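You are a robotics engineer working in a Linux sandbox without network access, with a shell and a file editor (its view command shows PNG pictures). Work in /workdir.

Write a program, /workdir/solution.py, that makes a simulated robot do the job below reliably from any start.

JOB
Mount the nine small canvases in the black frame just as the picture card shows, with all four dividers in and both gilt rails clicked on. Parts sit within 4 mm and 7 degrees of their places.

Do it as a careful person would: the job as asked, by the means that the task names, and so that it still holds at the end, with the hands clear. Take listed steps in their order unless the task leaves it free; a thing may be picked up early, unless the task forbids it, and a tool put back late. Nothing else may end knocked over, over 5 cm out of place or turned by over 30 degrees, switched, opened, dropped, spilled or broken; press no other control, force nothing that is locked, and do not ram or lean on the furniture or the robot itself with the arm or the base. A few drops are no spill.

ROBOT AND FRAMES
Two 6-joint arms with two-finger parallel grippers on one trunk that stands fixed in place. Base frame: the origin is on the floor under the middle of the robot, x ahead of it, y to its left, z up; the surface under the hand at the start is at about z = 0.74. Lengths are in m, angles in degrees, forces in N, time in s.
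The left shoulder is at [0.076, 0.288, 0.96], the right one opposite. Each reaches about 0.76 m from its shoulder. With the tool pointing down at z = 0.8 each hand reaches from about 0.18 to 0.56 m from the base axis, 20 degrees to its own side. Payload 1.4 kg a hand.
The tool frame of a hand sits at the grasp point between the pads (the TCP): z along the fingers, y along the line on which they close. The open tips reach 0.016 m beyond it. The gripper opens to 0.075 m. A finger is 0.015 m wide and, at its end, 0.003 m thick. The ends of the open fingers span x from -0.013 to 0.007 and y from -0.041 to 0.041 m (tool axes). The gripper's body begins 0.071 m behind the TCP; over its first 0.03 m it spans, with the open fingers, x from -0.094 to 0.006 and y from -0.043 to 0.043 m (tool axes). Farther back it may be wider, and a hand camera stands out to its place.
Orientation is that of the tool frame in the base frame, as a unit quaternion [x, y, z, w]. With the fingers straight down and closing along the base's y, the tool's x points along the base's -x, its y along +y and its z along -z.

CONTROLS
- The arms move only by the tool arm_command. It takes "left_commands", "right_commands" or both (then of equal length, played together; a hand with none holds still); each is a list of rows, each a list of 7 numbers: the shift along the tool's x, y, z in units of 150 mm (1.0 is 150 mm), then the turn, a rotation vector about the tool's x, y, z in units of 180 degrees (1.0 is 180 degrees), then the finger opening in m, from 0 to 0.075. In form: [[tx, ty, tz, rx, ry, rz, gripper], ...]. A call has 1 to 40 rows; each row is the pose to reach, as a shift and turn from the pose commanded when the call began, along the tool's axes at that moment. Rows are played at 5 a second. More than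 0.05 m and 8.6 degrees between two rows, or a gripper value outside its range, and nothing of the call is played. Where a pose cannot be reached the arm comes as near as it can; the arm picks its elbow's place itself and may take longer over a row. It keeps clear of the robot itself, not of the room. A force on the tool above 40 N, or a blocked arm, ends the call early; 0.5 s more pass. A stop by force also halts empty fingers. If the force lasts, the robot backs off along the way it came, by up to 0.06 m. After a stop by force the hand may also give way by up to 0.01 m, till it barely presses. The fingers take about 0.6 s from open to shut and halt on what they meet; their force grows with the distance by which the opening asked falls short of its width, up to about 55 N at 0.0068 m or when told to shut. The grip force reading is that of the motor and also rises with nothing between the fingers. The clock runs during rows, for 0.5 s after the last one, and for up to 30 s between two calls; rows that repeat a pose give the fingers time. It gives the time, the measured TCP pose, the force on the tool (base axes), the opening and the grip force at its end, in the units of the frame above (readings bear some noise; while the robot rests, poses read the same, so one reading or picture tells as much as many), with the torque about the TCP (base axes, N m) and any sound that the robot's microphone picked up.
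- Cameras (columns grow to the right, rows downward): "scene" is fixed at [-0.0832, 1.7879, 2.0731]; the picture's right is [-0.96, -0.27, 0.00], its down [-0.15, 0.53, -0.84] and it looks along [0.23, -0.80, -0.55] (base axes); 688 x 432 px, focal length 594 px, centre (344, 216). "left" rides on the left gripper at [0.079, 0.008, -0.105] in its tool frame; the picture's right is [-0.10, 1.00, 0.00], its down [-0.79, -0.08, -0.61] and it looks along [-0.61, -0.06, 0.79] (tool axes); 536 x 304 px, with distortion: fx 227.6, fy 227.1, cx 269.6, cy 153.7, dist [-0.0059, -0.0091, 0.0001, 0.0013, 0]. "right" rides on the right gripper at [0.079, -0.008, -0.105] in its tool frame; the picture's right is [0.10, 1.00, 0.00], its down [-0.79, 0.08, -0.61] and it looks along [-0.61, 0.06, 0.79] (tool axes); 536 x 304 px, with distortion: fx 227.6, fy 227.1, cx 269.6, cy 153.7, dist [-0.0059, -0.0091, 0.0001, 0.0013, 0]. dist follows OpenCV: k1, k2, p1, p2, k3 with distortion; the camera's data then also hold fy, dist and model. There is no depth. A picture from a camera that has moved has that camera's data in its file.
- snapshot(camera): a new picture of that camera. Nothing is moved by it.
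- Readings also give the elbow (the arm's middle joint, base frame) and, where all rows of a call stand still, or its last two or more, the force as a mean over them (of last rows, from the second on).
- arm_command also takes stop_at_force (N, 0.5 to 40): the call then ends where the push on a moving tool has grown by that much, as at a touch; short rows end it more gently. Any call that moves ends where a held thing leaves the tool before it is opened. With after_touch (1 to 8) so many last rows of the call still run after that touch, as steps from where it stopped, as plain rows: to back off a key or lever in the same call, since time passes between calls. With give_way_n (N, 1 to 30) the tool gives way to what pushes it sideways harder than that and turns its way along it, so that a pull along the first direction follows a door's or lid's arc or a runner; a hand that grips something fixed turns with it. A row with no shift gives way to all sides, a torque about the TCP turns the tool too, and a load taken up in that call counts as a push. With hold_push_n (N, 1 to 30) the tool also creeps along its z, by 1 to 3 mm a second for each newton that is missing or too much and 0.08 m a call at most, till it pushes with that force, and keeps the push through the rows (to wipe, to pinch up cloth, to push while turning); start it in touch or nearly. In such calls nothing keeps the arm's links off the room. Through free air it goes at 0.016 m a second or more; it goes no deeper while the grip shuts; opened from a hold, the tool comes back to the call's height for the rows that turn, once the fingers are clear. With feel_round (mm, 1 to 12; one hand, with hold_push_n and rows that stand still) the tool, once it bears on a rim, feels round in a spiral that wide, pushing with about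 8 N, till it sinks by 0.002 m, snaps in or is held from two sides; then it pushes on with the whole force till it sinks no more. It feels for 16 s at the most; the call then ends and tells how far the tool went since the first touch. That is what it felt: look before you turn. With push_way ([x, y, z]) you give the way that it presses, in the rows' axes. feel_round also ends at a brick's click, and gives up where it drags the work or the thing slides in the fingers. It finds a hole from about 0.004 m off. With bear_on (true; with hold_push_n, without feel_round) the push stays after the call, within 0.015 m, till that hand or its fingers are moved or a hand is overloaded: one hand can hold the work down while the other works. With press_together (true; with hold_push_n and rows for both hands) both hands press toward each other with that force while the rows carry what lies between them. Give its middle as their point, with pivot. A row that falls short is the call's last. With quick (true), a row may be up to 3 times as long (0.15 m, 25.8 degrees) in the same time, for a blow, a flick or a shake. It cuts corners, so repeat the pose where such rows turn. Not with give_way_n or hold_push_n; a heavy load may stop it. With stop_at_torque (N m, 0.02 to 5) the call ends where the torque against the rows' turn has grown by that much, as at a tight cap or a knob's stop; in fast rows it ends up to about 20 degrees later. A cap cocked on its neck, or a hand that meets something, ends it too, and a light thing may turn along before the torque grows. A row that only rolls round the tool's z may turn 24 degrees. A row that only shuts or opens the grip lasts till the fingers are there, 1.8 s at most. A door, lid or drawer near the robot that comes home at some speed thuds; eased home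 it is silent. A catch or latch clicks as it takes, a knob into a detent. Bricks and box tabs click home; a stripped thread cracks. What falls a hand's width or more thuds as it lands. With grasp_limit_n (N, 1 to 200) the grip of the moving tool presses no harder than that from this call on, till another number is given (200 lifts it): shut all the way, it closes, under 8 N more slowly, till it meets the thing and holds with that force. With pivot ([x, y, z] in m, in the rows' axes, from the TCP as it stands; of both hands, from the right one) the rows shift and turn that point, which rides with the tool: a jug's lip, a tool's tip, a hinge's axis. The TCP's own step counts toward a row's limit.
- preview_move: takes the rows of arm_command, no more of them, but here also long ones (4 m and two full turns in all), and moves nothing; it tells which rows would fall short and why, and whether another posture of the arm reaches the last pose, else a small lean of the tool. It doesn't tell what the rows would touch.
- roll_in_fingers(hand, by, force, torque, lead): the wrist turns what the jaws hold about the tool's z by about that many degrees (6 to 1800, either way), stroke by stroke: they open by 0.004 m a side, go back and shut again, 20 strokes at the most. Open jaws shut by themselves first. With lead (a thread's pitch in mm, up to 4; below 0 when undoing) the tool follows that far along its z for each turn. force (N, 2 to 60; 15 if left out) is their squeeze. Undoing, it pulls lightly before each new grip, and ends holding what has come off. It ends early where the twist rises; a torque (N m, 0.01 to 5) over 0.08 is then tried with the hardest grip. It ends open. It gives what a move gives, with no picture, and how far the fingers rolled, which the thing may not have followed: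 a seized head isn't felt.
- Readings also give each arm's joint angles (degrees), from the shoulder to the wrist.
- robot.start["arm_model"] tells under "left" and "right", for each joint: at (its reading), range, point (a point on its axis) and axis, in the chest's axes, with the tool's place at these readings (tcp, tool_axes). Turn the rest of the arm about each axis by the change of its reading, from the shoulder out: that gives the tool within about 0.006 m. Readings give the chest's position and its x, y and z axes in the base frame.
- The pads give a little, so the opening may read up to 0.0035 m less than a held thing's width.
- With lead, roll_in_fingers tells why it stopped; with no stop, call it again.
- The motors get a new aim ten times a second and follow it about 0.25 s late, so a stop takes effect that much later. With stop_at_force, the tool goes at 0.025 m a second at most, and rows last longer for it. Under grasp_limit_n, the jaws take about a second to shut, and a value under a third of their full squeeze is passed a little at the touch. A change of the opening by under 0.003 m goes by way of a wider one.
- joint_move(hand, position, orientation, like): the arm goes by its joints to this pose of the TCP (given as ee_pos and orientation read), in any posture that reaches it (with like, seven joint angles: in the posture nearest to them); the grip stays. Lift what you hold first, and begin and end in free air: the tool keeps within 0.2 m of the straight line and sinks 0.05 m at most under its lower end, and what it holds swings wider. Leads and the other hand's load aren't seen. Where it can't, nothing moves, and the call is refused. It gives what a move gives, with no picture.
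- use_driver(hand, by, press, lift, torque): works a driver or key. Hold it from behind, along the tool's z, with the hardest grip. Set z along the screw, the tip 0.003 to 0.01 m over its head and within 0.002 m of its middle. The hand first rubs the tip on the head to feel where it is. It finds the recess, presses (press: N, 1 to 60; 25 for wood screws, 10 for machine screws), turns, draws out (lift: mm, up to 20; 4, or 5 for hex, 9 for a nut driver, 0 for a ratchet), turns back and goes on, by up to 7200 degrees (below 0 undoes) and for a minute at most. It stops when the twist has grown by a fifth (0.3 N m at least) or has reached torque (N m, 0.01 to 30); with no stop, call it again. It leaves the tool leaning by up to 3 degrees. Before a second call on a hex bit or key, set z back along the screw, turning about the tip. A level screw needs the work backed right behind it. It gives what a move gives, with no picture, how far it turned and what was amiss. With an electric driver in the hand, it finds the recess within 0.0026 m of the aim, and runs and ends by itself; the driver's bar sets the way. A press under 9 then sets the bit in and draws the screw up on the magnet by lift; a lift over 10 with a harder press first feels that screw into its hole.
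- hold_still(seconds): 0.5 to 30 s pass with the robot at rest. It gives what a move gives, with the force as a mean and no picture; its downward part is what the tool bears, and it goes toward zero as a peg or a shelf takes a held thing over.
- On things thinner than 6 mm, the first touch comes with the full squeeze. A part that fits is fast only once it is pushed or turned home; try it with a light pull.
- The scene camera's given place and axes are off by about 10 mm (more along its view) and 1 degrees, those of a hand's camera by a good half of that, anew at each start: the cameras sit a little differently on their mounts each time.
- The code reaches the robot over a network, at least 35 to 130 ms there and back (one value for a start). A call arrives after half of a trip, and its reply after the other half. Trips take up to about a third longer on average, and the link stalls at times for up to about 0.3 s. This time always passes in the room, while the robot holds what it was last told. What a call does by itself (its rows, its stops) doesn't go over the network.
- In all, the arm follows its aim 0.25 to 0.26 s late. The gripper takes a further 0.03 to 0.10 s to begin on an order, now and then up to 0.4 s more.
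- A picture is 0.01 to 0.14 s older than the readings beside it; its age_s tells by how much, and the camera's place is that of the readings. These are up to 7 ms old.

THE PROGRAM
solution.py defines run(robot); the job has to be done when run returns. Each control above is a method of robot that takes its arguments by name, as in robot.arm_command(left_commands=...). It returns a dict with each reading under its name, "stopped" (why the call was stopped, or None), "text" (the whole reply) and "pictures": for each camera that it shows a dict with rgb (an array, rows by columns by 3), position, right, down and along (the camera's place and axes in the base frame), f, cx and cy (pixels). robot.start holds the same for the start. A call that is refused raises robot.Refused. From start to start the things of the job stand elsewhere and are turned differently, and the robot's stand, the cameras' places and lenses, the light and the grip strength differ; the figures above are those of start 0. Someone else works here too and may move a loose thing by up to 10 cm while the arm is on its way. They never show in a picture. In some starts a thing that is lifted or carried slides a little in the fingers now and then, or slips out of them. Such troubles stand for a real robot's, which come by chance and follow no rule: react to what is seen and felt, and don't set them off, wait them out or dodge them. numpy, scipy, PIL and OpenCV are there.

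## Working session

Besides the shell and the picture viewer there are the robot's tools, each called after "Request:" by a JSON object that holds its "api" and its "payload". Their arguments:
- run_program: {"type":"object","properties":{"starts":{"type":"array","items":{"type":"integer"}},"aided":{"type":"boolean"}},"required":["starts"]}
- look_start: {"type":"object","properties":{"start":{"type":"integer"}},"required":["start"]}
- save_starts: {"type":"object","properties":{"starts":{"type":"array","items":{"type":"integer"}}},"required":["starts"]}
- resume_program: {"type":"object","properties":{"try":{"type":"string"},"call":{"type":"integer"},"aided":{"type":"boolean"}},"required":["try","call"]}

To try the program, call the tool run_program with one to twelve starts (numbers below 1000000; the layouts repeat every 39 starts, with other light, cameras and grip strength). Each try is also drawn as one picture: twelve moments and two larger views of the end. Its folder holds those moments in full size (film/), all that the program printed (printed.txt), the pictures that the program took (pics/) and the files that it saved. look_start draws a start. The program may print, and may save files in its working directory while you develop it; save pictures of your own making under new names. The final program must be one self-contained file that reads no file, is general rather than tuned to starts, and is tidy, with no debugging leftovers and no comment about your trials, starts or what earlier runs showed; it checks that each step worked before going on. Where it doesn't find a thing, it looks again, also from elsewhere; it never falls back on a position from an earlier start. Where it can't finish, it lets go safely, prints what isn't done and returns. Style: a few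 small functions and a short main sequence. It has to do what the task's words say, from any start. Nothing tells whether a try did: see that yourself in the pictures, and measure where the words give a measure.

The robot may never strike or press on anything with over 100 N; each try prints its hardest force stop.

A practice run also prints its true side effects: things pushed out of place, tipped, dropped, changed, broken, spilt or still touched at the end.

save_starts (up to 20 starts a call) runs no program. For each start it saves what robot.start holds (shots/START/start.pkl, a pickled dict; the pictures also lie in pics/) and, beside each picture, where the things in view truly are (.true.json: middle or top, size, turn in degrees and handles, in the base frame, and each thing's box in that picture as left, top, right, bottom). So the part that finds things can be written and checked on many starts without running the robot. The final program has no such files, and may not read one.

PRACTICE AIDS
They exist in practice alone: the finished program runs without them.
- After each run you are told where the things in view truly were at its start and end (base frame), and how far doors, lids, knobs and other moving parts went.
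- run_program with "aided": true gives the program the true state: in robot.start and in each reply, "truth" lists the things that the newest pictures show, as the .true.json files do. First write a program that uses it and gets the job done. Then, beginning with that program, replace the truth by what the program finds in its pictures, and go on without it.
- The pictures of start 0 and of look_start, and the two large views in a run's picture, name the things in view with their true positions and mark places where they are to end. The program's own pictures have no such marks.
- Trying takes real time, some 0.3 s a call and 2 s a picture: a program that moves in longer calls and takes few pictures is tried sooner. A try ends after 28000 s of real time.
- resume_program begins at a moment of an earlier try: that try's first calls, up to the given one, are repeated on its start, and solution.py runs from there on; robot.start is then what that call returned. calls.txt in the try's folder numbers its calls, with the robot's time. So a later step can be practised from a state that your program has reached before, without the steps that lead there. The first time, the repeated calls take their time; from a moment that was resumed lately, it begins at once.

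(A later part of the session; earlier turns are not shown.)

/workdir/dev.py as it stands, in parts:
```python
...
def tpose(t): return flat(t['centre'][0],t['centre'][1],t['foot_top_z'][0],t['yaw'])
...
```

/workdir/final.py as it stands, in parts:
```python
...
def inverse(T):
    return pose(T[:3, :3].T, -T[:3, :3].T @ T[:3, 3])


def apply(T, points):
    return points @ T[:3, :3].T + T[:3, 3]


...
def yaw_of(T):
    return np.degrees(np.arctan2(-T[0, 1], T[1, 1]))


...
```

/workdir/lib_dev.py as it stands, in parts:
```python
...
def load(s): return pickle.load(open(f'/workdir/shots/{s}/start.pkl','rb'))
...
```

```bash
cd /workdir && sed -n 260,500p src/60_job.py; cat dev.py; cat build.py; cat lg.sh; cat pv.py
```

```text
        seat = frame @ place
        seen, quality = view.fit(shape, seat, (0.004, 0.003, 0.0001, 0.05, 0.05, 3), [(bench.body, frame)], (8, 5, 3, 2))
        points = apply(inverse(seat) @ seen, ends)
        rays = apply(inverse(seat), view.camera[:3, 3]) - points
        motifs.append(motif_turns(view, shape, seen) if shape in CANVASES else np.eye(4)[0])
        offsets, slopes, qualities = offsets + [points - ends], slopes + [rays / rays[:, 2:]], qualities + [quality]
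    apart, parallax = (slopes[0] - slopes[1])[:, 0], (offsets[1] - offsets[0])[:, 0]
    heights = parallax * apart / (apart ** 2 + 0.05)
    off = np.mean(offsets, 0) + np.mean(slopes, 0) * heights[:, None]
    say('   sits', shape.name, np.ravel(qualities), np.max(motifs, 0), 'apart %.2f' % apart.mean(), 'off', np.ravel(off * 1000).round(1), truth_in_frame(view, shape, place), 'n', view.n)  # DEV
    motifs = np.max(motifs, 0)
    return (min(qualities) > 0.35 and motifs[0] > max(0.15, *motifs[1:]) and heights.max() < 0.003
            and np.abs(off[:, 0]).max() < 0.0033 and abs(off[:, 1].mean()) < 0.0038)


def confirm(bench, part, place):
    """Looks whether a part sits in its place, and notes it as mounted or as lying askew."""
    TAG[0] = 'check ' + part.shape.name  # DEV
    good = sits(bench, part.shape, place, side_views(bench, place, outline(part.shape, 0.015)))
    if good or (part.shape is RAIL and clicked(bench)):
        bench.set_place(part, place)
    else:
        part.pose, part.askew, part.failures = bench.frame @ shift(0, 0, 0.002) @ place, True, part.failures + 1


def hook_pose(bench, arm, part):
    """The shut fingers lying over a canvas's far edge, as steeply as the arm's reach allows."""
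    out = unit((part.pose[:3, 3] - arm.base) * [1, 1, 0])
    beyond = part.shape.half[0] / np.abs(out @ part.pose[:3, :2]).max() + 0.009
    tip = part.pose[:3, 3] + beyond * out + (0, 0, part.shape.height - 0.003)
    bearing = np.degrees(np.arctan2(out[1], out[0]))
    choices = np.array(list(itertools.product(range(-20, 21, 10), range(30, 70, 3), (95, -95),
                                              (0, 0.003, 0.006, 0.02, 0.05))))
    hands = np.array([tip_at(tip - short * out, hand_at(0, 0, 0, bearing + yaw, lean) @ turn(0, 0, roll))
                      for yaw, lean, roll, short in choices])
    obstacles = bench.obstacles(part) + [(flat(0, 0, BENCH, 0), 9, 0.01)]
    cost = (np.maximum(14 - arm.reaches(hands), 0) + np.abs(choices) @ (0.1, 0.05, 0, 1500)
            + 100 * (intrusion(hands, hand_points(0)[-12:], obstacles) > 0)
            + 500 * np.maximum(0.01 - arm.rooms(hands)[1], 0))
    say('   fetch', mm(part.pose), cost.min(), choices[cost.argmin()], arm.reaches(hands[cost.argmin()]), arm.rooms(hands[cost.argmin()]))  # DEV
    return hands[cost.argmin()], shift(*-0.05 * out)


def fetch(bench, part):
    """Draws a canvas that is too far to grasp a little nearer."""
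    TAG[0] = 'fetch ' + part.shape.name  # DEV
    arm = bench.use(min(bench.arms, key=lambda arm: np.linalg.norm(part.pose[:3, 3] - arm.base)))
    arm.opening, planned = 0, part.pose
    arm.travel(arm.within(LIFT @ hook_pose(bench, arm, part)[0], 4))
    if not see_loose(bench, arm.look(), part) or distance(part.pose, planned) > 0.025:
        return
    hand, pull = hook_pose(bench, arm, part)
    if distance(hand, part.pose) < 0.022:
        raise Lost(f'the {part.shape.name} lies out of reach')
    arm.settle(shift(0, 0, 0.012) @ hand, 0.003)
    press = shift(*1.5 * arm.pressed(pull @ hand))
    arm.play(arm.path(arm.goal, press @ hand, 0.006) + arm.path(press @ hand, press @ pull @ hand, 0.005))
    arm.move(LIFT @ pull @ hand)
    part.pose = pull @ part.pose


def open_places(bench, part):
    """The places in the frame that are open for a part."""
    taken = [other.place for other in bench.parts if other.place is not None and other.shape is part.shape]
    return [place @ turn(0, 0, yaw) for place in bench.places[part.shape] for yaw in ((0, 180) if part.shape in BARS else (0,))
            if all(distance(place, other) > 0.01 for other in taken)]


def plan(bench, part, targets, spots):
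    frame = [(bench.frame, FRAME.half, FRAME.height)] if part.pose[2, 3] < BENCH + 0.004 else []
    return plan_hop(bench.arms, part.shape, part.pose, targets, spots, bench.obstacles(part) + frame, part.failures)


def advance(bench, part, clear_of=()):
    """Moves a part once: into its place, or to where it lies flat, can be taken better or is clear
    of the frame's way."""
    checkpoint(bench, part)  # DEV
    bench.current, part.moves = part, part.moves + 1
    if part.moves > 24:
        raise Lost(f'a {part.shape.name} does not go into its place')
    spots, places, aside = bench.free_spots(part, clear_of), open_places(bench, part), part.askew or len(clear_of)
    cost, arm, grip, target, final = plan(bench, part, *(spots, []) if aside else ([bench.frame @ T for T in places], spots))
    say('%.0f' % max(a.reply['time_s'] for a in bench.arms), 'PLAN', part.shape.name, '%.1f' % cost, arm.name, 'side %.0f lean %.0f' % (yaw_of(grip), 180 - tilt_of(grip)), mm(part.pose)[[0, 1, 2, 5]].round(), mm(target)[[0, 1, 2, 5]].round(), final and not aside, 'askew' * bool(part.askew))  # DEV
    place = min(places, key=lambda T: np.abs(bench.frame @ T - target).sum())
    if cost > 16 and part.shape in CANVASES and part.pose[0, 3] > 0.46 and not aside:
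        fetch(bench, part)
    elif cost == np.inf:
        raise Lost(f'no way is found to move a {part.shape.name}')
    elif not pick(bench, arm, part, grip):
        return
    elif aside or not final:
        set_down(bench, target)
    elif not insert(bench, place):
        part.failures += 1
        set_down(bench, best_spot(bench))
    else:
        release(bench)
        if part.shape is RAIL:
            press_home(bench, arm, place, grip)
        confirm(bench, part, place)


def let_go(bench):
    """After trouble: sets down what is still held and lifts the empty hand. A part that was in
    the fingers has to be looked for."""
    hold = bench.hold
    if hold and hold.gripped:
        with contextlib.suppress(Trouble):
            hold.arm.move(hold.arm.within(LIFT @ hold.arm.goal))
            set_down(bench, best_spot(bench))
    if bench.hold:
        bench.forget(hold.part, hold.pose)
        with contextlib.suppress(Trouble):
            release(bench)
    for arm in bench.busy:
        with contextlib.suppress(Trouble):
            arm.move(arm.within(shift(0, 0, max(BENCH + 0.1 - arm.hand[2, 3], 0)) @ arm.hand))


def way_for_frame(bench):
    """The way that the frame is best slid along, or None, and the parts that lie in that way."""
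    frame, ideal = bench.frame, max(0.38, bench.edge + 0.11)

    def awkward(T):
        return ((T[0, 3] - ideal) / (0.025 if T[0, 3] < ideal else 0.04)) ** 2 + abs(T[1, 3] + 0.01) / 0.1

    options = [(awkward(frame) - 1, None, [])]
    for x, y in itertools.product(ideal + np.array([-0.02, -0.01, 0, 0.02, 0.05]), np.arange(-0.06, 0.061, 0.02)):
        way = np.array([shift(share * (x - frame[0, 3]), share * y, 0) @ frame for share in np.linspace(0.3, 1, 5)])
        blocking = [part for part in bench.loose() if part.pose[2, 3] < BENCH + 0.007
                    and intrusion(way, outline(FRAME), [(part.pose, part.shape.half, part.shape.height)]).max() > -0.008]
        if intrusion(way, outline(FRAME), bench.fixed).max() < -0.008:
            options.append((awkward(way[-1]) + 0.7 * len(blocking), way, blocking))
    return min(options, key=lambda option: option[0])[1:]


def slide_frame(bench, target):
    """Grips the frame's rim and slides the frame to a target."""
    TAG[0] = 'draw frame'  # DEV
    cost, arm, grip, _, _ = plan_hop(bench.arms, FRAME, bench.frame, [target], [], bench.obstacles(), bench.slides - 1)
    say('   slide %.1f' % cost, arm.name, mm(grip))  # DEV
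    if cost == np.inf:
        return
    bench.use(arm).opening, planned = width(FRAME) + 0.014, bench.frame
    arm.travel(LIFT @ planned @ grip)
    if bench.see_frame(arm.look()) and distance(bench.frame, planned) < 0.02:
        arm.settle(levelled(bench.frame, bench.frame[2, 3]) @ grip, 0.002)
        arm.fingers(0)
        in_hand = inverse(arm.hand) @ bench.frame
        try:
            arm.play([shift(*share * (target - planned)[:3, 3]) @ arm.goal for share in [*np.linspace(0, 1, 25), 1, 1]])
        finally:
            arm.fingers(width(FRAME) + 0.014)
            bench.frame = levelled(arm.hand @ in_hand, BENCH)
            arm.move(LIFT @ arm.goal)
    if not bench.see_frame(arm.look()):
        bench.find_frame_again(arm)


def next_part(bench):
    """What lies askew first; then grey dividers, white ones, the canvases from near to far, rails."""
    def rank(part):
        return (not part.askew, {SHORT: 0, LONG: 1, RAIL: 3}.get(part.shape, 2), part is not bench.current,
                np.linalg.norm(part.pose[:3, 3] - bench.right.base))
    return min(bench.loose(), key=rank)


def next_step(bench):
    """While the frame holds no canvas it is kept where both arms work well; then a part is moved."""
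    part, (way, blocking) = next_part(bench), (None, [])
    if bench.slides < 8 and not part.askew and all(other.place is None for other in bench.parts if other.shape in CANVASES):
        way, blocking = way_for_frame(bench)
    if way is None:
        advance(bench, part)
    elif blocking:
        say('CLEAR', mm(bench.frame), mm(way[-1]), [part.shape.name for part in blocking])  # DEV
        advance(bench, min(blocking, key=lambda part: part.pose[1, 3]), way)
    else:
        say('DRAW', mm(bench.frame), mm(way[-1]))  # DEV
        bench.current, bench.slides = None, bench.slides + 1
        slide_frame(bench, way[-1])


def inspect(bench):
    """Looks once more at all the canvases and rails; those that do not sit count as loose again."""
    TAG[0] = 'inspect'  # DEV
    views = side_views(bench, pose(), outline(FRAME)[::7])
    for part in bench.parts:
        if part.shape not in DIVIDERS:
            place = part.place
            bench.set_place(part, None)
            if sits(bench, part.shape, place, views):
                bench.set_place(part, place)
            else:
                confirm(bench, part, place)


def prepare(bench):
    for arm in bench.arms:
        bench.calibrate(arm)
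    bench.read_card()
    bench.survey()


def assemble(bench):
    for _ in range(200):
        try:
            bench.locate()
            if not bench.loose():
                inspect(bench)
            if not bench.loose():
                return
            next_step(bench)
        except Trouble as trouble:
            print('Trouble:', trouble)
            say('  TROUBLE', trouble)  # DEV
            if bench.current:
                bench.current.failures += 1
            let_go(bench)


def run(robot):
    bench = Bench(robot)
    try:
        prepare(bench)
        assemble(bench)
    except (Trouble, Lost, robot.Refused) as reason:
        print('Stopped:', reason)
        let_go(bench)
    with contextlib.suppress(Trouble):
        bench.use(None)
    missing = [part.shape.name for part in bench.parts if part.place is None]
    print('Not mounted: ' + ', '.join(missing) if missing else 'All parts are mounted.')
# dev harness: loads the sources, adds logging
import glob,pickle,time,os,sys,json
for _f in sorted(glob.glob('/workdir/src/[0-9]*.py')): exec(compile(open(_f).read(),_f,'exec'))
np.set_printoptions(suppress=True,linewidth=200,precision=2)
def mm(T): v=to_vector(T); return np.r_[v[:3]*1000,v[3:]].round(2)
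def say(*a):
    with open('log.txt','a') as f: print(*a,file=f)
def draw(view,items,K=2,gam=0.6):
    im=cv2.resize((255*np.clip(view.rgb/255.,0,1)**gam).astype(np.uint8),None,fx=K,fy=K,interpolation=cv2.INTER_CUBIC)
    for i,(s,T) in enumerate(items):
        P,n,c=view.edges(s,T,items[:i]+items[i+1:])
        if len(P)==0: continue
        uv=view.pixels(apply(T,P)); off,st=find_edges(view.sharp,uv,n,c,2)
        for u,o,w in zip(uv,off,st):
            cv2.circle(im,tuple(np.round(((u+.5)*K-.5)*8).astype(int)),6,(0,255,0) if abs(o)<1 and w>10 else (255,0,0),-1,cv2.LINE_AA,3)
    return im
def wr(n,im): cv2.imwrite(n,im[...,::-1])
def things(arm):
    return arm.robot.snapshot(camera=arm.name)['truth']
def tpose(t): return flat(t['centre'][0],t['centre'][1],t['foot_top_z'][0],t['yaw'])
_VIEWS=[]; TAG=['']
def _look(self):
    r=self.robot.snapshot(camera=self.name); p=r['pictures'][self.name]; self.listen(r)
    if r.get('heard'): say('   HEARD in snapshot',r['heard'])
    with open('views.pkl','ab') as f: pickle.dump(dict(n=len(_VIEWS),arm=self.name,p={k:v for k,v in p.items() if k!='rgb'},base=self.base,reading=self.reading,offsets=self.offsets,mount=self.mount,gap=self.gap,truth=r.get('truth'),tag=TAG[0],time=self.reply['time_s']),f)
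    _VIEWS.append(1); v=View(p,self.hand,self.mount,self.gap); v.n=len(_VIEWS)-1; v.truth=r.get('truth'); return v
Arm.look=_look
def views(d,final=False):
    out=[]; fs=[f for f in sorted(glob.glob(d+'/pics/*.png'),key=lambda f:int(f.split('/')[-1].split('_')[0])) if '/000_' not in f]
    with open(d+'/views.pkl','rb') as f:
        while True:
            try: out.append(pickle.load(f))
            except EOFError: break
    last={m['arm']:m for m in out}
    for m,f in zip(out,fs):
        m['file']=f
        if final: m.update({k:v for k,v in last[m['arm']].items() if k in('offsets','mount','base')})
    return out
def mkview(m):
    base=np.array([.06,.3 if m['arm']=='left' else -.3,.96])
    v=View(dict(m['p'],rgb=cv2.imread(m['file'])[...,::-1].copy()),forward(m.get('base',base),joints(base,m['reading'])+m['offsets']),m['mount'],m['gap']); v.n=m['n']; v.truth=m['truth']; return v
def grid(ims,c):
    h=max(i.shape[0] for i in ims); w=max(i.shape[1] for i in ims); o=np.zeros(((len(ims)+c-1)//c*h,c*w,3),np.uint8)
    for k,i in enumerate(ims): o[k//c*h:k//c*h+i.shape[0],k%c*w:k%c*w+i.shape[1]]=i
    return o
def truth_in_frame(view,shape,place):
    if not getattr(view,'truth',None): return ''
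    try:
        F=tpose([t for t in view.truth if 'frame' in t['name']][0]); S=F@place
        nm={SHORT:'short divider',LONG:'long divider'}.get(shape,shape.name)
        t=min((t for t in view.truth if t['name']==nm),key=lambda t:np.linalg.norm(t['centre']-S[:3,3]))
        d=apply(inverse(S),np.array(t['centre']))*1000
        return 'TRUE(%.0f %.0f z %.0f..%.0f yaw %.0f)'%(d[0],d[1],(t['foot_top_z'][0]-BENCH-place[2,3])*1000,(t['foot_top_z'][1]-BENCH-place[2,3]-shape.height)*1000,(t['yaw']-yaw_of(S)+90)%180-90)
    except Exception as e: return 'TRUE?'
def report(bench,part,vs):
    nm={SHORT:'short divider',LONG:'long divider'}.get(part.shape,part.shape.name)
    ts=[t for v in vs for t in (v.truth or []) if t['name']==nm]
    if not ts: return say('  seen',nm,mm(part.pose)[[0,1,2,5]])
    t=min(ts,key=lambda t:np.linalg.norm(t['centre']-part.pose[:3,3])); e=mm(inverse(tpose(t))@part.pose)[[0,1,2,5]]
    say('  seen',nm,mm(part.pose)[[0,1,2,5]].round(0),'err',e.round(0))
def truth_of(view,shape,T):
    if not getattr(view,'truth',None): return ''
    nm={SHORT:'short divider',LONG:'long divider'}.get(shape,shape.name)
    ts=[t for t in view.truth if t['name']==nm]
    if not ts: return 'T?'
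    t=min(ts,key=lambda t:np.linalg.norm(t['centre']-T[:3,3]))
    d=apply(inverse(T),np.array(t['centre']))*1000-[0,0,shape.height*500]
    return 'T(%.0f %.0f %.0f tilt %.0f/%.0f)'%(*d,t['tilt'],tilt_of(T))
_note=Arm.note
def _n(self,reply):
    _note(self,reply)
    t=[l for l in reply.get('text','').split('\n') if l.strip() and not re.match(r'(left|right)_[a-z_ ]+: [-\[0-9]|time_s|chest|stops so far|(left|right) joints allow',l)]
    if VERBOSE[0] and hasattr(self,'aim'): say('      call',getattr(self.robot,'n',0),self.name,'%.1f'%reply['time_s'],mm(self.reading)[:3],'trunk %.3f'%room_to_trunk(self.hand),'lim %.0f'%self.reaches(self.hand), reply[self.name+'_joint angles'])
    if t and reply is not self.robot.start: say('   TEXT',self.name,' | '.join(t)[:400])
Arm.note=_n
_travel=Arm.travel
def _t(self,T):
    if self.reply['time_s']>CAP[0]: CAP[0]=1e9; raise Lost('dev time cap')
    _travel(self,T)
Arm.travel=_t
CAP=[3000]; VERBOSE=[0]; RESUME=[None]
class Counted:
    def __init__(s,r,n=0): s.r=r; s.n=n; s.start=r.start; s.Refused=r.Refused
    def __getattr__(s,k):
        def f(**a): s.n+=1; return getattr(s.r,k)(**a)
        return f
SHAPES={s.name:s for s in (FRAME,*BARS,*CANVASES)}
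def checkpoint(bench,part=None):
    class P(pickle.Pickler):
        def persistent_id(s,o):
            if isinstance(o,Shape): return ('shape',o.name)
            if isinstance(o,Arm): return ('arm',bench.arms.index(o))
            if isinstance(o,Part): return ('part',bench.parts.index(o))
            if isinstance(o,Counted): return ('robot',0)
    n=bench.left.robot.n
    with open('state_%d.pkl'%n,'wb') as f: P(f).dump((bench.__dict__,[dict(a.__dict__,reply={k:v for k,v in a.reply.items() if k!='pictures'}) for a in bench.arms],[p.__dict__ for p in bench.parts]))
    say('CHECKPOINT',n,part and part.shape.name)
def restore(robot,path):
    b=Bench.__new__(Bench); arms=[Arm.__new__(Arm) for _ in range(2)]; parts=[Part(RAIL) for _ in range(15)]
    class U(pickle.Unpickler):
        def persistent_load(s,p): return {'shape':SHAPES,'arm':arms,'part':parts,'robot':[robot]}[p[0]][p[1]]
    d,A,Ps=U(open(path,'rb')).load(); b.__dict__.update(d)
    for o,x in zip(arms+parts,A+Ps): o.__dict__.update(x)
    b.set_place(parts[0],parts[0].place); return b
_run=run
def run(robot):
    import traceback
    global Bench,prepare
    robot=Counted(robot)
    try:
        if RESUME[0]:
            robot.n=int(RESUME[0].split('_')[-1][:-4]); b=restore(robot,'/workdir/runs/'+RESUME[0]); Bench=lambda r:b; prepare=lambda b:0
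        _run(robot)
    except Exception: say(traceback.format_exc()); print('FAILED',traceback.format_exc()[-300:])
    say('END cpu %.0f calls %d'%(time.process_time(),robot.n))
# concatenates the sources without the DEV lines into final.py
import glob
s=''.join(open(f).read() for f in sorted(glob.glob('/workdir/src/[0-9]*.py')))
s=''.join(l for l in s.splitlines(True) if not l.rstrip().endswith('# DEV'))
open('/workdir/final.py','w').write(s); compile(s,'final','exec')
print(len(s.splitlines()),'lines; longest',max(map(len,s.splitlines())),'over 100:',sum(len(l)>100 for l in s.splitlines()))
full=''.join(open(f).read() for f in sorted(glob.glob('/workdir/src/[0-9]*.py')))
dev=''.join(l for l in open('/workdir/dev.py') if not l.startswith('for _f in'))
open('/workdir/full.py','w').write(full+'\n\n'+dev)
#!/bin/bash
# condensed log
grep -v "frame 0.[6-9]\|frame 1.0\|held [01].[06-9]\|  seen \|line up\|settle\|CHECKP\|  gap \|loose [01].[07-9]\| at [01].[04-9]" runs/$1/log.txt | cut -c1-${2:-150}
exec(open('dev.py').read())
import sys
d=glob.glob('runs/'+sys.argv[1])[0]; V=views(d); K=1.5 if len(sys.argv)<9 else 1
ims=[]
for k in sys.argv[2:]:
    im=cv2.resize(mkview(V[int(k)]).picture['rgb'],None,fx=K,fy=K,interpolation=cv2.INTER_CUBIC); im=(255*(im/255.)**.7).astype(np.uint8)
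    cv2.putText(im,k+' '+V[int(k)]['tag'],(4,14),0,.5,(255,255,0)); ims.append(im)
wr('v/a.png',grid(ims,2 if K>1 else 3))
```

```bash
cd /workdir && cp -r src src_033 && grep -n -B28 -A14 "TROUBLE" runs/033_start15/log.txt | cut -c1-220
```

```text
476-      settle [-0.03 -0.02  0.56  0.01  0.1  -0.06]
477-   set down [-0.31  2.76 -0.36  0.09  0.02 -0.06]
478-CHECKPOINT 501 lake canvas
479-1073 PLAN lake canvas 0.0 right side 180 lean 0 [ 321. -459.  740.   64.] [322. -76. 747. -86.] True 
480-    loose 1.00 [-1.39  0.72 -1.   -0.25  0.99 -0.12] [ 1.18  0.01 -0.38  0.09] T(2 2 1 tilt 0/1) n 159
481-      settle [-0.53  0.22  0.79 -0.01  0.15 -0.01]
482-    at 0.96 [-0.57  0.78 -0.45  0.37 -1.18  0.37] T(2 2 1 tilt 0/1) n 160
483-    gap 48.9
484-    held 1.00 [ 0.24  0.42 -0.51  0.12 -0.16  0.34] T(-2 -3 1 tilt 0/1) n 161
485-    frame 0.93 [-0.11 -0.57 -0.86 -0.07  0.88 -0.03]
486-    held 0.85 [ 0.04  0.08 -0.07 -0.02  0.04  0.03] T(-3 -2 0 tilt 1/0) n 162
487-   line up 0 [-2.32  0.96 33.78  0.15 -0.55 -0.16]
488-      settle [-1.   -0.43 -0.13 -0.1  -0.07  0.15]
489-      settle [ 0.26  0.12  0.08 -0.02  0.01 -0.02]
490-    frame 0.92 [ 0.63  0.17 -0.11 -0.03  0.07 -0.03]
491-    held 0.74 [-0.09 -0.14  0.35 -0.14 -0.04 -0.19] T(-2 -2 1 tilt 0/1) n 163
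492-   line up 1 [-0.61  0.18  0.42  0.15 -0.05 -0.17]
493-    frame 0.92 [-0.28 -0.47  0.03 -0.15  0.11  0.31]
494-   stroke 0 [ 0.29 -0.99 -1.37 -0.38  0.89 -0.17] [] TRUE(1 1 z 0..0 yaw 0) n 164
495-    frame 0.72 [ 0.66  0.84 -0.63  0.16 -0.01 -0.38]
496-    frame 0.84 [ 0.27 -0.52  1.96 -0.24 -1.14  0.08]
497-   sits lake canvas [0.96 0.97] [ 0.93  0.1  -0.38  0.09] apart 1.49 off [ 0.9 -0.8  0.3  1.2 -0.9  0.3] TRUE(1 -1 z 0..0 yaw -1) n 166
498-CHECKPOINT 521 bird canvas
499-1114 PLAN bird canvas 2.5 right side -0 lean 10 [ 601. -315.  738.   41.] [ 324. -460.  740.  -86.] False 
500-    loose 0.89 [ 9.54 -8.14 10.31 -0.55 -1.52 -0.03] [ 0.74 -0.43 -0.2   0.1 ] T(-15 9 -8 tilt 0/2) n 167
501-   TEXT right stopped in row 17 (right hand): the force on the tool passed its limit at 40 N (the readings are from after the stop); the commanded pose is now the measured one
502-    anchor right [0. 0. 0. 0. 0. 0.]
503-    anchored [-4.74 -3.8  -8.32  1.05 -1.2  -0.1 ]
504:  TROUBLE the right arm is stopped: stopped in row 17 (right hand): the force on the tool passed its limit at 40 N (the readings are from after the stop); the commanded pose is now the measured one
505-CHECKPOINT 526 bird canvas
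506-1127 PLAN bird canvas 3.5 right side -90 lean 20 [ 613. -315.  749.   41.] [ 324. -460.  740.  124.] False 
507-    loose 0.12 [-12.09   4.49  -6.56   0.1    0.06 177.48] [-0.14 -0.25 -0.03 -0.23] T(4 -21 -1 tilt 0/2) n 168
508-    anchor right [ 2.87 -5.73  3.54  0.64  0.27 -0.58]
509-    anchored [-1.45  1.08 -2.29 -0.63 -0.   -0.05]
510-  found bird canvas [ 594.05 -303.88  739.79   -0.98    0.08   35.08] 0.58 
511-CHECKPOINT 531 bird canvas
512-1133 PLAN bird canvas 2.3 right side -0 lean 10 [ 594. -304.  740.   35.] [ 324. -460.  740.  -86.] False 
513-    loose 0.99 [ 0.25  2.92 -0.93  0.52 -1.01 -0.18] [ 0.89 -0.23 -0.21 -0.01] T(-9 0 1 tilt 0/1) n 170
514-      settle [-0.97  0.03 -0.72  0.02  0.18 -0.21]
515-    at 0.93 [-1.41 -0.75  1.42 -0.52 -0.95 -0.17] T(-6 1 1 tilt 0/1) n 171
516-    gap 48.9
517-    held 0.74 [-0.24  0.3  -1.74 -0.2   0.    0.31] T(-8 1 0 tilt 0/0) n 172
518-      settle [-0.92  0.57 -0.73  0.11  0.26 -0.05]
```

```bash
cd /workdir && grep -n -B28 -A22 "TROUBLE" runs/033_start5/log.txt | cut -c1-200; echo ==========; grep -n -B24 -A22 "TROUBLE" runs/033_start30/log.txt | cut -c1-200
```

```text
469-    frame 0.80 [ 9.79 -2.49 -0.49  0.19  0.26 -1.06]
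470-    held 0.70 [-0.01 -0.37 -0.02 -0.01 -0.09 -0.56] T(2 9 2 tilt 1/0) n 169
471-   line up 0 [11.23 -0.85 32.47  0.45  0.27  0.6 ]
472-      settle [ 0.75 -0.11 -0.29  0.14  0.21  0.14]
473-      settle [-0.04 -0.29 -0.53 -0.09  0.09 -0.09]
474-    frame 0.87 [ 0.57  0.13  0.27 -0.01 -0.26 -0.12]
475-    held 0.73 [ 0.03 -0.43 -0.02  0.01 -0.1  -0.08] T(2 10 1 tilt 1/0) n 170
476-   line up 1 [-0.38  0.39 -0.4  -0.02 -0.18 -0.05]
477-   TEXT left heard: snap
478-    frame 0.80 [-1.25 -0.84 -0.77 -0.07  0.17  0.21]
479-   stroke 0 [ 1.29 -0.02 -1.75 -0.77 -0.06 -0.47] ['snap'] TRUE(1 1 z 0..0 yaw 1) n 171
480-    opened ['snap']
481-   TEXT left heard: pop
482-    frame 0.82 [1.85 0.47 0.99 0.07 0.02 0.19]
483-      settle [-0.56  0.06 -0.11 -0.12  0.12  0.01]
484-   TEXT left heard: snap
485-   pressed 8 ['snap', 'pop', 'snap'] [ 2.25  1.13 -0.49  0.6   0.22  0.22]
486-    frame 0.86 [ 0.47  3.33 -1.31 -0.37 -0.44 -0.1 ]
487-    frame 0.61 [ 1.41 -2.28  0.51 -0.12  0.1   0.22]
488-   sits gilt rail [0.87 0.71] [1. 0. 0. 0.] apart 1.23 off [ 1.6 -0.5  0.1  1.3 -0.5 -0.2] TRUE(1 -0 z 0..0 yaw 0) n 174
489-CHECKPOINT 502 gilt rail
490-1116 PLAN gilt rail 3.2 left side -90 lean 16 [435. 439. 738. 100.] [472. -64. 755.  -2.] False 
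491-    loose 0.99 [ 3.54  0.22 -0.33  0.43  0.02  0.37] ends 0.79 T(4 -3 2 tilt 0/1) n 175
492-      settle [-0.17 -0.52 -1.16 -0.11  0.14 -0.04]
493-    at 0.91 [-1.57 -0.22  3.42  0.09  0.96 -0.13] T(5 -5 0 tilt 0/1) n 176
494-      settle [ 0.39 -0.46 -0.47 -0.12  0.26  0.13]
495-    at 0.96 [-0.19 -0.13  0.16  0.12  0.96 -0.18] T(5 -5 1 tilt 0/1) n 177
496-    gap 17.0
497:  TROUBLE the gilt rail is not in the fingers
498-    opened ['pop', 'snap']
499-    frame 0.70 [-0.77  0.54  3.15  0.21 -0.27  0.38]
500-  found gilt rail [422.5  448.42 740.03   0.08   0.08  96.74] 0.64 
501-CHECKPOINT 526 gilt rail
502-1160 PLAN gilt rail 3.2 left side -90 lean 16 [422. 448. 740.  97.] [472. -62. 759.  -1.] False 
503-    loose 0.99 [-1.07 -1.09 -1.69  0.79  0.04 -0.02] ends 0.80 T(3 -3 2 tilt 0/1) n 185
504-      settle [ 1.92 -0.02  0.15  0.2  -0.13 -0.07]
505-      settle [-0.48 -0.85 -0.86 -0.21  0.31  0.1 ]
506-    at 0.95 [-1.06 -0.62  2.34  0.17  0.96 -0.31] T(5 -4 1 tilt 0/1) n 186
507-    gap 17.0
508-    held 0.93 [ 0.2  -0.22  0.01  0.02 -0.04  0.11] T(3 5 1 tilt 1/2) n 187
509-    frame 0.77 [-0.75  1.22 -3.76  0.72  0.23 -0.38]
510-    held 0.93 [-0.56  0.41  0.16 -0.07  0.23  0.37] T(-10 2 -1 tilt 1/0) n 188
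511-   line up 0 [ 1.09  1.3  39.32  0.27  0.64  1.22]
512-      settle [ 1.19  0.69 -0.65  0.25  0.31  0.12]
513-      settle [ 0.2  -0.38 -0.49  0.1  -0.04  0.  ]
514-    frame 0.59 [ 1.25 -1.68 -1.27 -0.52 -0.24 -0.02]
515-    held 0.75 [-0.   -0.07 -0.01 -0.02  0.14 -0.03] T(-10 1 -1 tilt 1/1) n 189
516-   line up 1 [ 1.59  0.86  1.71  0.48 -0.53  0.  ]
517-   set down [ 1.46  0.4   3.97 -0.16 -1.2   0.1 ]
518-    opened ['pop', 'snap']
519-CHECKPOINT 542 gilt rail
==========
450-    at 0.65 [ 0.14  0.4   0.61 -0.2  -0.8   0.15] T(-3 -1 2 tilt 0/1) n 165
451-    gap 49.0
452-    held 0.89 [ 0.17 -0.06 -0.43 -0.14 -0.03  0.27] T(-1 3 1 tilt 1/1) n 166
453-    frame 0.88 [-9.09  9.97 -1.29  0.17 -0.69 -1.03]
454-    held 0.55 [ 0.24  0.34 -0.27 -0.11 -0.15  0.12] T(-5 -1 2 tilt 1/1) n 167
455-   line up 0 [ 9.56 -9.66 33.5   0.22  0.58  0.84]
456-      settle [-0.64  0.04 -1.62 -0.08  0.1  -0.03]
457-      settle [ 0.46  0.26 -0.62 -0.08 -0.06  0.13]
458-      settle [ 0.16  0.05 -0.03  0.    0.02 -0.03]
459-    frame 0.83 [ 0.15 -0.67 -0.35  0.01  0.   -0.06]
460-    held 0.71 [-0.42 -0.28  0.47 -0.11  0.39  0.04] T(-4 -1 1 tilt 1/0) n 168
461-   line up 1 [ 0.28  0.24  0.79 -0.4  -0.09  0.07]
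462-    frame 0.85 [-1.02 -0.32 -0.   -0.02  0.32  0.17]
463-   stroke 0 [ 1.37  0.29 -0.9  -0.52  0.25 -0.19] [] TRUE(-1 0 z 0..1 yaw 0) n 169
464-    frame 0.62 [ 2.04 -1.7   0.27  0.25 -0.06 -0.45]
465-    frame 0.74 [ 0.91  2.1   0.14  0.01 -0.09  0.22]
466-   sits mountain canvas [0.76 0.95] [ 0.89 -0.73 -0.45 -0.62] apart 1.60 off [-1.3  0.5  0.1 -1.3  0.4  0.2] TRUE(-1 0 z 0..0 yaw 0) n 171
467-CHECKPOINT 499 gilt rail
468-1101 PLAN gilt rail 2.5 left side -90 lean 8 [583. 270. 737.  95.] [292. -90. 755.   1.] True 
469-    loose 0.59 [11.62  8.8   0.09 -0.01  0.    0.77] ends 0.07 T(0 -44 4 tilt 0/1) n 172
470-      settle [-0.72 -0.27 -1.61  0.18  0.25  0.14]
471-      settle [ 0.   -0.27 -0.46 -0.02  0.13 -0.21]
472-    at 0.00 [ 0.07  0.45  0.56 -0.75  0.54  0.22] T(17 -83 4 tilt 0/1) n 173
473-    gap 0.0
474:  TROUBLE the fingers missed the gilt rail
475-    opened []
476-    frame 0.81 [ 7.47 -8.72  1.74 -0.42  0.59  1.5 ]
477-  found gilt rail [657.59 313.75 737.95   1.35  -0.86  95.46] 1.00 
478-  found gilt rail [611.89 377.41 737.61   0.17  -0.16  77.96] 0.58 
479-CHECKPOINT 513 gilt rail
480-1134 PLAN gilt rail 0.9 left side -90 lean 8 [612. 377. 738.  78.] [ 300. -102.  758.    2.] True 
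481-    loose 0.89 [-0.33 -0.16  0.9  -0.34  0.08  0.27] ends 0.81 T(-7 0 2 tilt 0/0) n 176
482-      settle [ 2.53 -0.76  4.29  0.19 -0.37 -0.07]
483-      settle [ 0.07  1.01 -0.94 -0.03 -0.22 -0.08]
484-    at 0.84 [ 0.54 -1.84  1.25  0.12 -0.07 -0.01] T(-6 1 1 tilt 0/0) n 177
485-    gap 17.3
486-    held 0.78 [ 0.68 -0.66  0.03  0.01  0.06 -0.49] T(-1 -6 -0 tilt 1/1) n 178
487-    frame 0.84 [ 0.14 -2.08 -0.98 -0.16 -0.8  -0.24]
488-    held 0.49 [0.67 0.03 0.02 0.01 0.05 0.  ] T(-8 -7 0 tilt 1/1) n 179
489-   line up 0 [-0.27  2.4  32.9   0.9   1.23  0.54]
490-      settle [-1.11  1.27 -2.    0.11  0.2   0.07]
491-      settle [-0.2   0.45  0.14  0.05 -0.06 -0.07]
492-      settle [-0.2  -0.03 -0.88  0.2   0.12  0.08]
493-    frame 0.78 [-0.01  0.33 -0.29 -0.14  0.16  0.02]
494-    held 0.45 [-0.09 -0.09  0.01  0.01  0.03  0.05] T(-9 -7 1 tilt 1/0) n 180
495-   line up 1 [-0.33 -0.22 -1.05  0.37 -0.05  0.1 ]
496-    frame 0.75 [-1.12  1.92  1.05 -0.1   0.3  -0.29]
```

```bash
cd /workdir && grep -h "heard" runs/033_*/log.txt | sed 's/.*heard/heard/' | sort | uniq -c | sort -rn | head -20; ./lg.sh 033_start17 160 | head -70
```

```text
     31 heard: snap
     15 heard: pop
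calibrate left 8 0.91 [ 0.    0.29  0.01 -1.02 -0.17  1.91] [438.58 -85.83 740.    -0.    -0.   -90.12]
calibrate right 8 0.78 [ 0.   -0.11  0.47  2.96 -0.9  -0.45] [437.74 -79.86 740.     0.     0.   -89.79]
card [0.83 0.93 0.75 0.88 0.87 0.92 0.9  0.9  0.79] [-0.2   0.2  -0.01  0.03  0.17 -0.16  0.23  0.01  0.66]
  found white divider [344.16  85.42 750.31  -0.07   0.    85.16] 1.13 
  found tree canvas [ 467.2  -265.08  734.85   -0.02    0.32   73.5 ] 0.97 
  found cloud canvas [ 623.36 -299.38  737.7    -0.6     0.28  136.72] 0.97 
  found mountain canvas [ 420.27 -366.69  735.57   -0.01   -0.42  -64.29] 0.94 
  found barn canvas [ 579.29 -415.58  735.34   -0.88    0.17  136.02] 0.94 
  found bird canvas [ 313.43 -454.22  737.79   -0.48   -0.07  -23.58] 0.93 
  found lake canvas [ 421.14 -456.77  736.19    0.19    0.27  125.83] 0.93 
  found moon canvas [ 664.2  -441.86  735.68   -0.05   -0.55  -74.87] 0.92 
  found sun canvas [ 328.78 -258.37  735.07    0.04   -0.16  -80.81] 0.91 
  found grey divider [347.79 128.88 752.18   0.05  -0.15  84.86] 0.91 
  found field canvas [ 279.21 -339.3   740.96   -0.03    0.12 -121.68] 0.89 
  found white divider [341.26  88.83 738.89   0.01   0.1   86.68] 0.87 askew
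  found grey divider [345.18 133.63 739.87  -0.05  -0.03  86.64] 0.77 askew
  found gilt rail [441.88 289.46 737.3    0.86  -0.5   90.2 ] 0.72 
  found gilt rail [404.42 392.49 738.     0.91  -0.2  104.55] 0.69 
218 PLAN grey divider 11.3 left side -90 lean 0 [345. 134. 740.  87.] [324. 260. 740.  45.] False askew
    held 0.55 [ 0.44 -1.94  0.04  0.02  0.01 -1.33] T(7 -0 12 tilt 0/0) n 57
   set down [ 0.24 -2.4   2.03 -0.94 -0.45 -0.01]
245 PLAN white divider 12.2 left side -90 lean 0 [341.  89. 739.  87.] [464. 180. 740.  45.] False askew
    held 0.42 [ 0.02 -1.39  0.02  0.02  0.    0.17] T(7 1 13 tilt 1/1) n 59
   set down [ 1.1  -0.86  8.07 -0.44 -0.43  0.11]
  found white divider [351.66 164.76 749.77  -0.18  -0.2   87.97] 1.05 
  found white divider [463.48 177.2  741.31   0.58   0.29  48.96] 0.81 
  found grey divider [348.   207.11 751.33   0.02  -0.04  90.53] 0.48 askew
END cpu 56 calls 230
```

```bash
cd /workdir && python3 pv.py 033_start17 24 25 26 27 28 36 37 38 39 40 41 42
```

```text
(no output)
```

View /workdir/v/a.png

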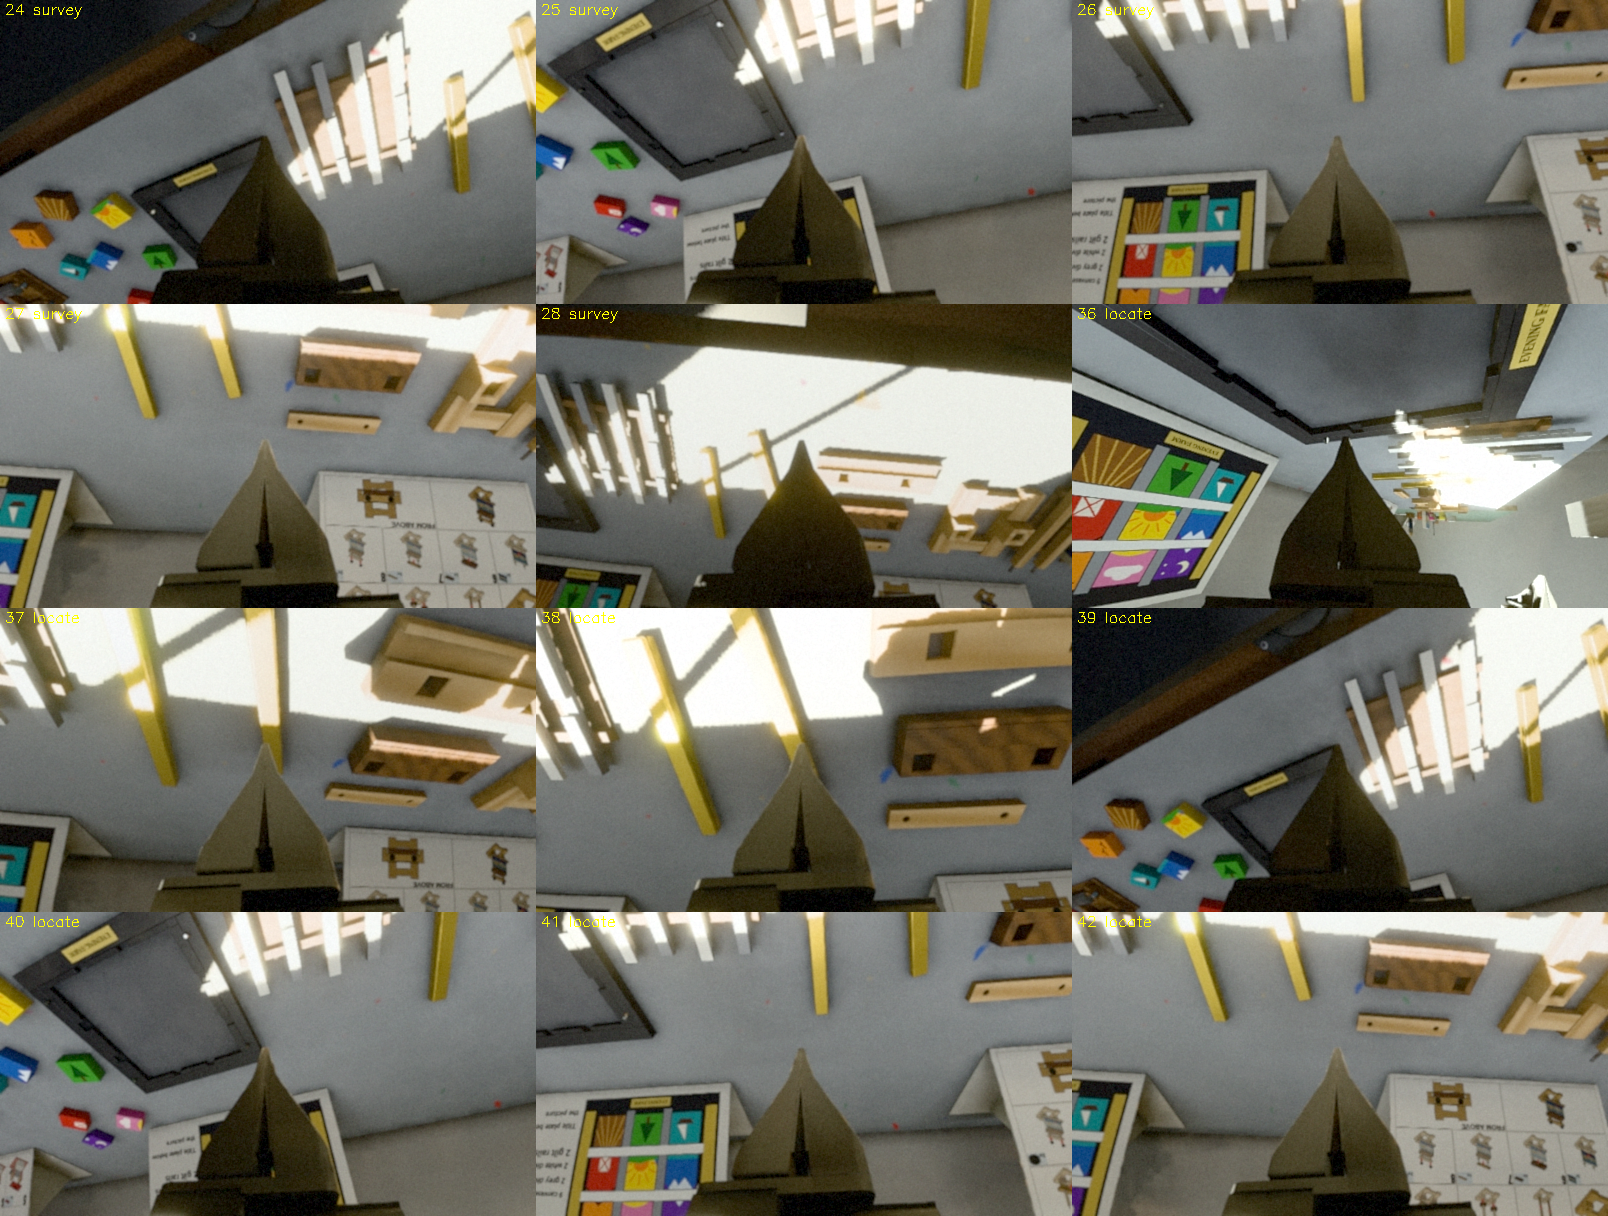

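```bash
cd /workdir && ls shots | wc -l && ls shots/17 shots/17/pics && python3 - <<'E'
exec(open('dev.py').read())
for s in range(39):
    fs=glob.glob('shots/%d/pics/*scene*.true.json'%s)
    if not fs: print(s,'none'); continue
    J=json.load(open(fs[0])); T=J if isinstance(J,list) else J.get('things',J)
    if s==0: print([t for t in T if 'divider' in t['name'] or 'rest' in t['name']][:5]); print([t['name'] for t in T])
    D=sorted([t for t in T if t['name'] in('short divider','long divider')],key=lambda t:-t['centre'][1])
    R=[t for t in T if 'rest' in t['name']]
    ref=tpose(D[0]) if not R else tpose(R[0])
    print(s,len(D),R and (np.round(R[0]['centre'],3),R[0]['yaw']),[(t['name'][0],*(apply(inverse(ref),np.array(t['centre']))[:2]*1000).round(0),round((t['yaw']-yaw_of(ref)+90)%180-90)) for t in D].__repr__().replace('np.float64',''))
E
```

```text
39
shots/17:
pics
start.pkl

shots/17/pics:
000_left.json
000_left.png
000_left.true.json
000_right.json
000_right.png
000_right.true.json
000_scene.json
000_scene.png
000_scene.true.json
[{'name': 'short divider', 'centre': [0.474, 0.272, 0.757], 'size': [0.014, 0.196, 0.01], 'yaw': -90.0, 'tilt': 0, 'foot_top_z': [0.752, 0.762], 'box': [275, 263, 330, 276]}, {'name': 'long divider', 'centre': [0.474, 0.228, 0.757], 'size': [0.014, 0.208, 0.01], 'yaw': -90.0, 'tilt': 0, 'foot_top_z': [0.752, 0.762], 'box': [278, 256, 335, 268]}, {'name': 'short divider', 'centre': [0.474, 0.184, 0.757], 'size': [0.014, 0.196, 0.01], 'yaw': -90.0, 'tilt': 0, 'foot_top_z': [0.752, 0.762], 'box': [283, 249, 336, 261]}, {'name': 'long divider', 'centre': [0.474, 0.14, 0.757], 'size': [0.014, 0.208, 0.01], 'yaw': -90.0, 'tilt': 0, 'foot_top_z': [0.752, 0.762], 'box': [286, 241, 341, 254]}]
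['floater frame', 'short divider', 'long divider', 'short divider', 'long divider', 'moon canvas', 'cloud canvas', 'bird canvas', 'mountain canvas', 'sun canvas', 'lake canvas', 'tree canvas', 'field canvas', 'gilt rail', 'gilt rail', 'rimmed roller']
0 4 [] [('s', (0.0), (0.0), 0), ('l', (44.0), (0.0), 0), ('s', (88.0), (0.0), 0), ('l', (132.0), (0.0), 0)]
1 4 [] [('s', (0.0), (0.0), 0), ('l', (44.0), (0.0), 0), ('s', (88.0), (0.0), 0), ('l', (132.0), (0.0), 0)]
2 4 [] [('s', (0.0), (0.0), 0), ('l', (44.0), (1.0), 0), ('s', (88.0), (1.0), 0), ('l', (132.0), (2.0), 0)]
3 4 [] [('s', (0.0), (0.0), 0), ('l', (44.0), (-0.0), 0), ('s', (88.0), (0.0), 0), ('l', (133.0), (1.0), 0)]
4 4 (array([0.32, 0.27, 0.75]), -80.0) [('s', (-66.0), (-1.0), 0), ('l', (-22.0), (-0.0), 0), ('s', (21.0), (0.0), 0), ('l', (66.0), (1.0), 0)]
5 4 [] [('s', (0.0), (0.0), 0), ('l', (44.0), (1.0), 0), ('s', (89.0), (0.0), 0), ('l', (132.0), (1.0), 0)]
6 4 [] [('s', (0.0), (0.0), 0), ('l', (44.0), (0.0), 0), ('s', (88.0), (0.0), 0), ('l', (132.0), (1.0), 0)]
7 4 [] [('s', (0.0), (-0.0), 0), ('l', (44.0), (1.0), 0), ('s', (88.0), (0.0), 0), ('l', (131.0), (-0.0), 0)]
8 4 [] [('s', (0.0), (0.0), 0), ('l', (44.0), (0.0), 0), ('s', (88.0), (0.0), 0), ('l', (132.0), (0.0), 0)]
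9 4 [] [('s', (0.0), (0.0), 0), ('l', (44.0), (0.0), 0), ('s', (88.0), (0.0), 0), ('l', (132.0), (0.0), 0)]
10 4 [] [('s', (0.0), (0.0), 0), ('l', (44.0), (-0.0), 0), ('s', (88.0), (-0.0), 0), ('l', (132.0), (-1.0), 0)]
11 4 [] [('s', (0.0), (-0.0), 0), ('l', (44.0), (0.0), 0), ('s', (88.0), (1.0), 0), ('l', (132.0), (1.0), 0)]
12 4 [] [('s', (0.0), (-0.0), 0), ('l', (43.0), (1.0), 0), ('s', (87.0), (1.0), 0), ('l', (132.0), (2.0), 0)]
13 4 [] [('s', (0.0), (0.0), 0), ('l', (44.0), (0.0), 0), ('s', (88.0), (0.0), 0), ('l', (132.0), (0.0), 0)]
14 4 [] [('s', (0.0), (-0.0), 0), ('l', (44.0), (0.0), 0), ('s', (88.0), (0.0), 0), ('l', (132.0), (-0.0), 0)]
15 4 [] [('s', (0.0), (0.0), 0), ('l', (44.0), (0.0), 0), ('s', (88.0), (1.0), 0), ('l', (132.0), (1.0), 0)]
16 4 [] [('s', (-0.0), (0.0), 0), ('l', (44.0), (-0.0), 0), ('s', (88.0), (-0.0), 0), ('l', (132.0), (-1.0), 0)]
17 4 [] [('s', (0.0), (0.0), 0), ('l', (44.0), (0.0), 0), ('s', (88.0), (0.0), 0), ('l', (132.0), (-1.0), 0)]
18 4 [] [('s', (0.0), (0.0), 0), ('l', (44.0), (-1.0), 0), ('s', (88.0), (-1.0), 0), ('l', (132.0), (-1.0), 0)]
19 4 [] [('s', (0.0), (0.0), 0), ('l', (44.0), (0.0), 0), ('s', (88.0), (0.0), 0), ('l', (132.0), (0.0), 0)]
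20 4 [] [('s', (0.0), (0.0), 0), ('l', (44.0), (-0.0), 0), ('s', (88.0), (-0.0), 0), ('l', (132.0), (-1.0), 0)]
21 4 [] [('s', (0.0), (0.0), 0), ('l', (44.0), (1.0), 0), ('s', (88.0), (1.0), 0), ('l', (132.0), (1.0), 0)]
22 4 [] [('s', (-0.0), (0.0), 0), ('l', (44.0), (-0.0), 0), ('s', (88.0), (-0.0), 0), ('l', (132.0), (1.0), 0)]
23 4 [] [('s', (0.0), (0.0), 0), ('l', (44.0), (-0.0), 0), ('s', (88.0), (-0.0), 0), ('l', (132.0), (-1.0), 0)]
24 4 [] [('s', (0.0), (-0.0), 0), ('l', (44.0), (0.0), 0), ('s', (88.0), (-0.0), 0), ('l', (132.0), (-0.0), 0)]
25 4 [] [('s', (0.0), (0.0), 0), ('l', (44.0), (-0.0), 0), ('s', (88.0), (0.0), 0), ('l', (132.0), (1.0), 0)]
26 4 [] [('s', (0.0), (0.0), 0), ('l', (44.0), (-1.0), 0), ('s', (88.0), (-1.0), 0), ('l', (131.0), (-1.0), 0)]
27 4 [] [('s', (0.0), (0.0), 0), ('l', (44.0), (1.0), 0), ('s', (88.0), (1.0), 0), ('l', (132.0), (1.0), 0)]
28 4 [] [('s', (0.0), (0.0), 0), ('l', (44.0), (0.0), 0), ('s', (88.0), (-1.0), 0), ('l', (132.0), (-1.0), 0)]
29 4 [] [('s', (-0.0), (0.0), 0), ('l', (44.0), (-0.0), 0), ('s', (88.0), (-0.0), 0), ('l', (132.0), (-1.0), 0)]
30 4 [] [('s', (0.0), (0.0), 0), ('l', (44.0), (0.0), 0), ('s', (88.0), (0.0), 0), ('l', (132.0), (0.0), 0)]
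31 4 [] [('s', (0.0), (0.0), 0), ('l', (44.0), (0.0), 0), ('s', (88.0), (0.0), 0), ('l', (132.0), (1.0), 0)]
32 4 [] [('s', (0.0), (0.0), 0), ('l', (44.0), (0.0), 0), ('s', (89.0), (-0.0), 0), ('l', (132.0), (-1.0), 0)]
33 4 [] [('s', (0.0), (0.0), 0), ('l', (44.0), (0.0), 0), ('s', (88.0), (0.0), 0), ('l', (132.0), (0.0), 0)]
34 4 [] [('s', (0.0), (0.0), 0), ('l', (43.0), (-0.0), 0), ('s', (87.0), (1.0), 0), ('l', (131.0), (0.0), 0)]
35 4 [] [('s', (0.0), (0.0), 0), ('l', (44.0), (0.0), 0), ('s', (88.0), (0.0), 0), ('l', (132.0), (1.0), 0)]
36 4 [] [('s', (-0.0), (0.0), 0), ('l', (44.0), (0.0), 0), ('s', (88.0), (0.0), 0), ('l', (132.0), (1.0), 0)]
37 4 [] [('s', (0.0), (0.0), 0), ('l', (44.0), (0.0), 0), ('s', (88.0), (-0.0), 0), ('l', (132.0), (-1.0), 0)]
38 4 [] [('s', (0.0), (-0.0), 0), ('l', (44.0), (-1.0), 0), ('s', (88.0), (-0.0), 0), ('l', (132.0), (-0.0), 0)]
```

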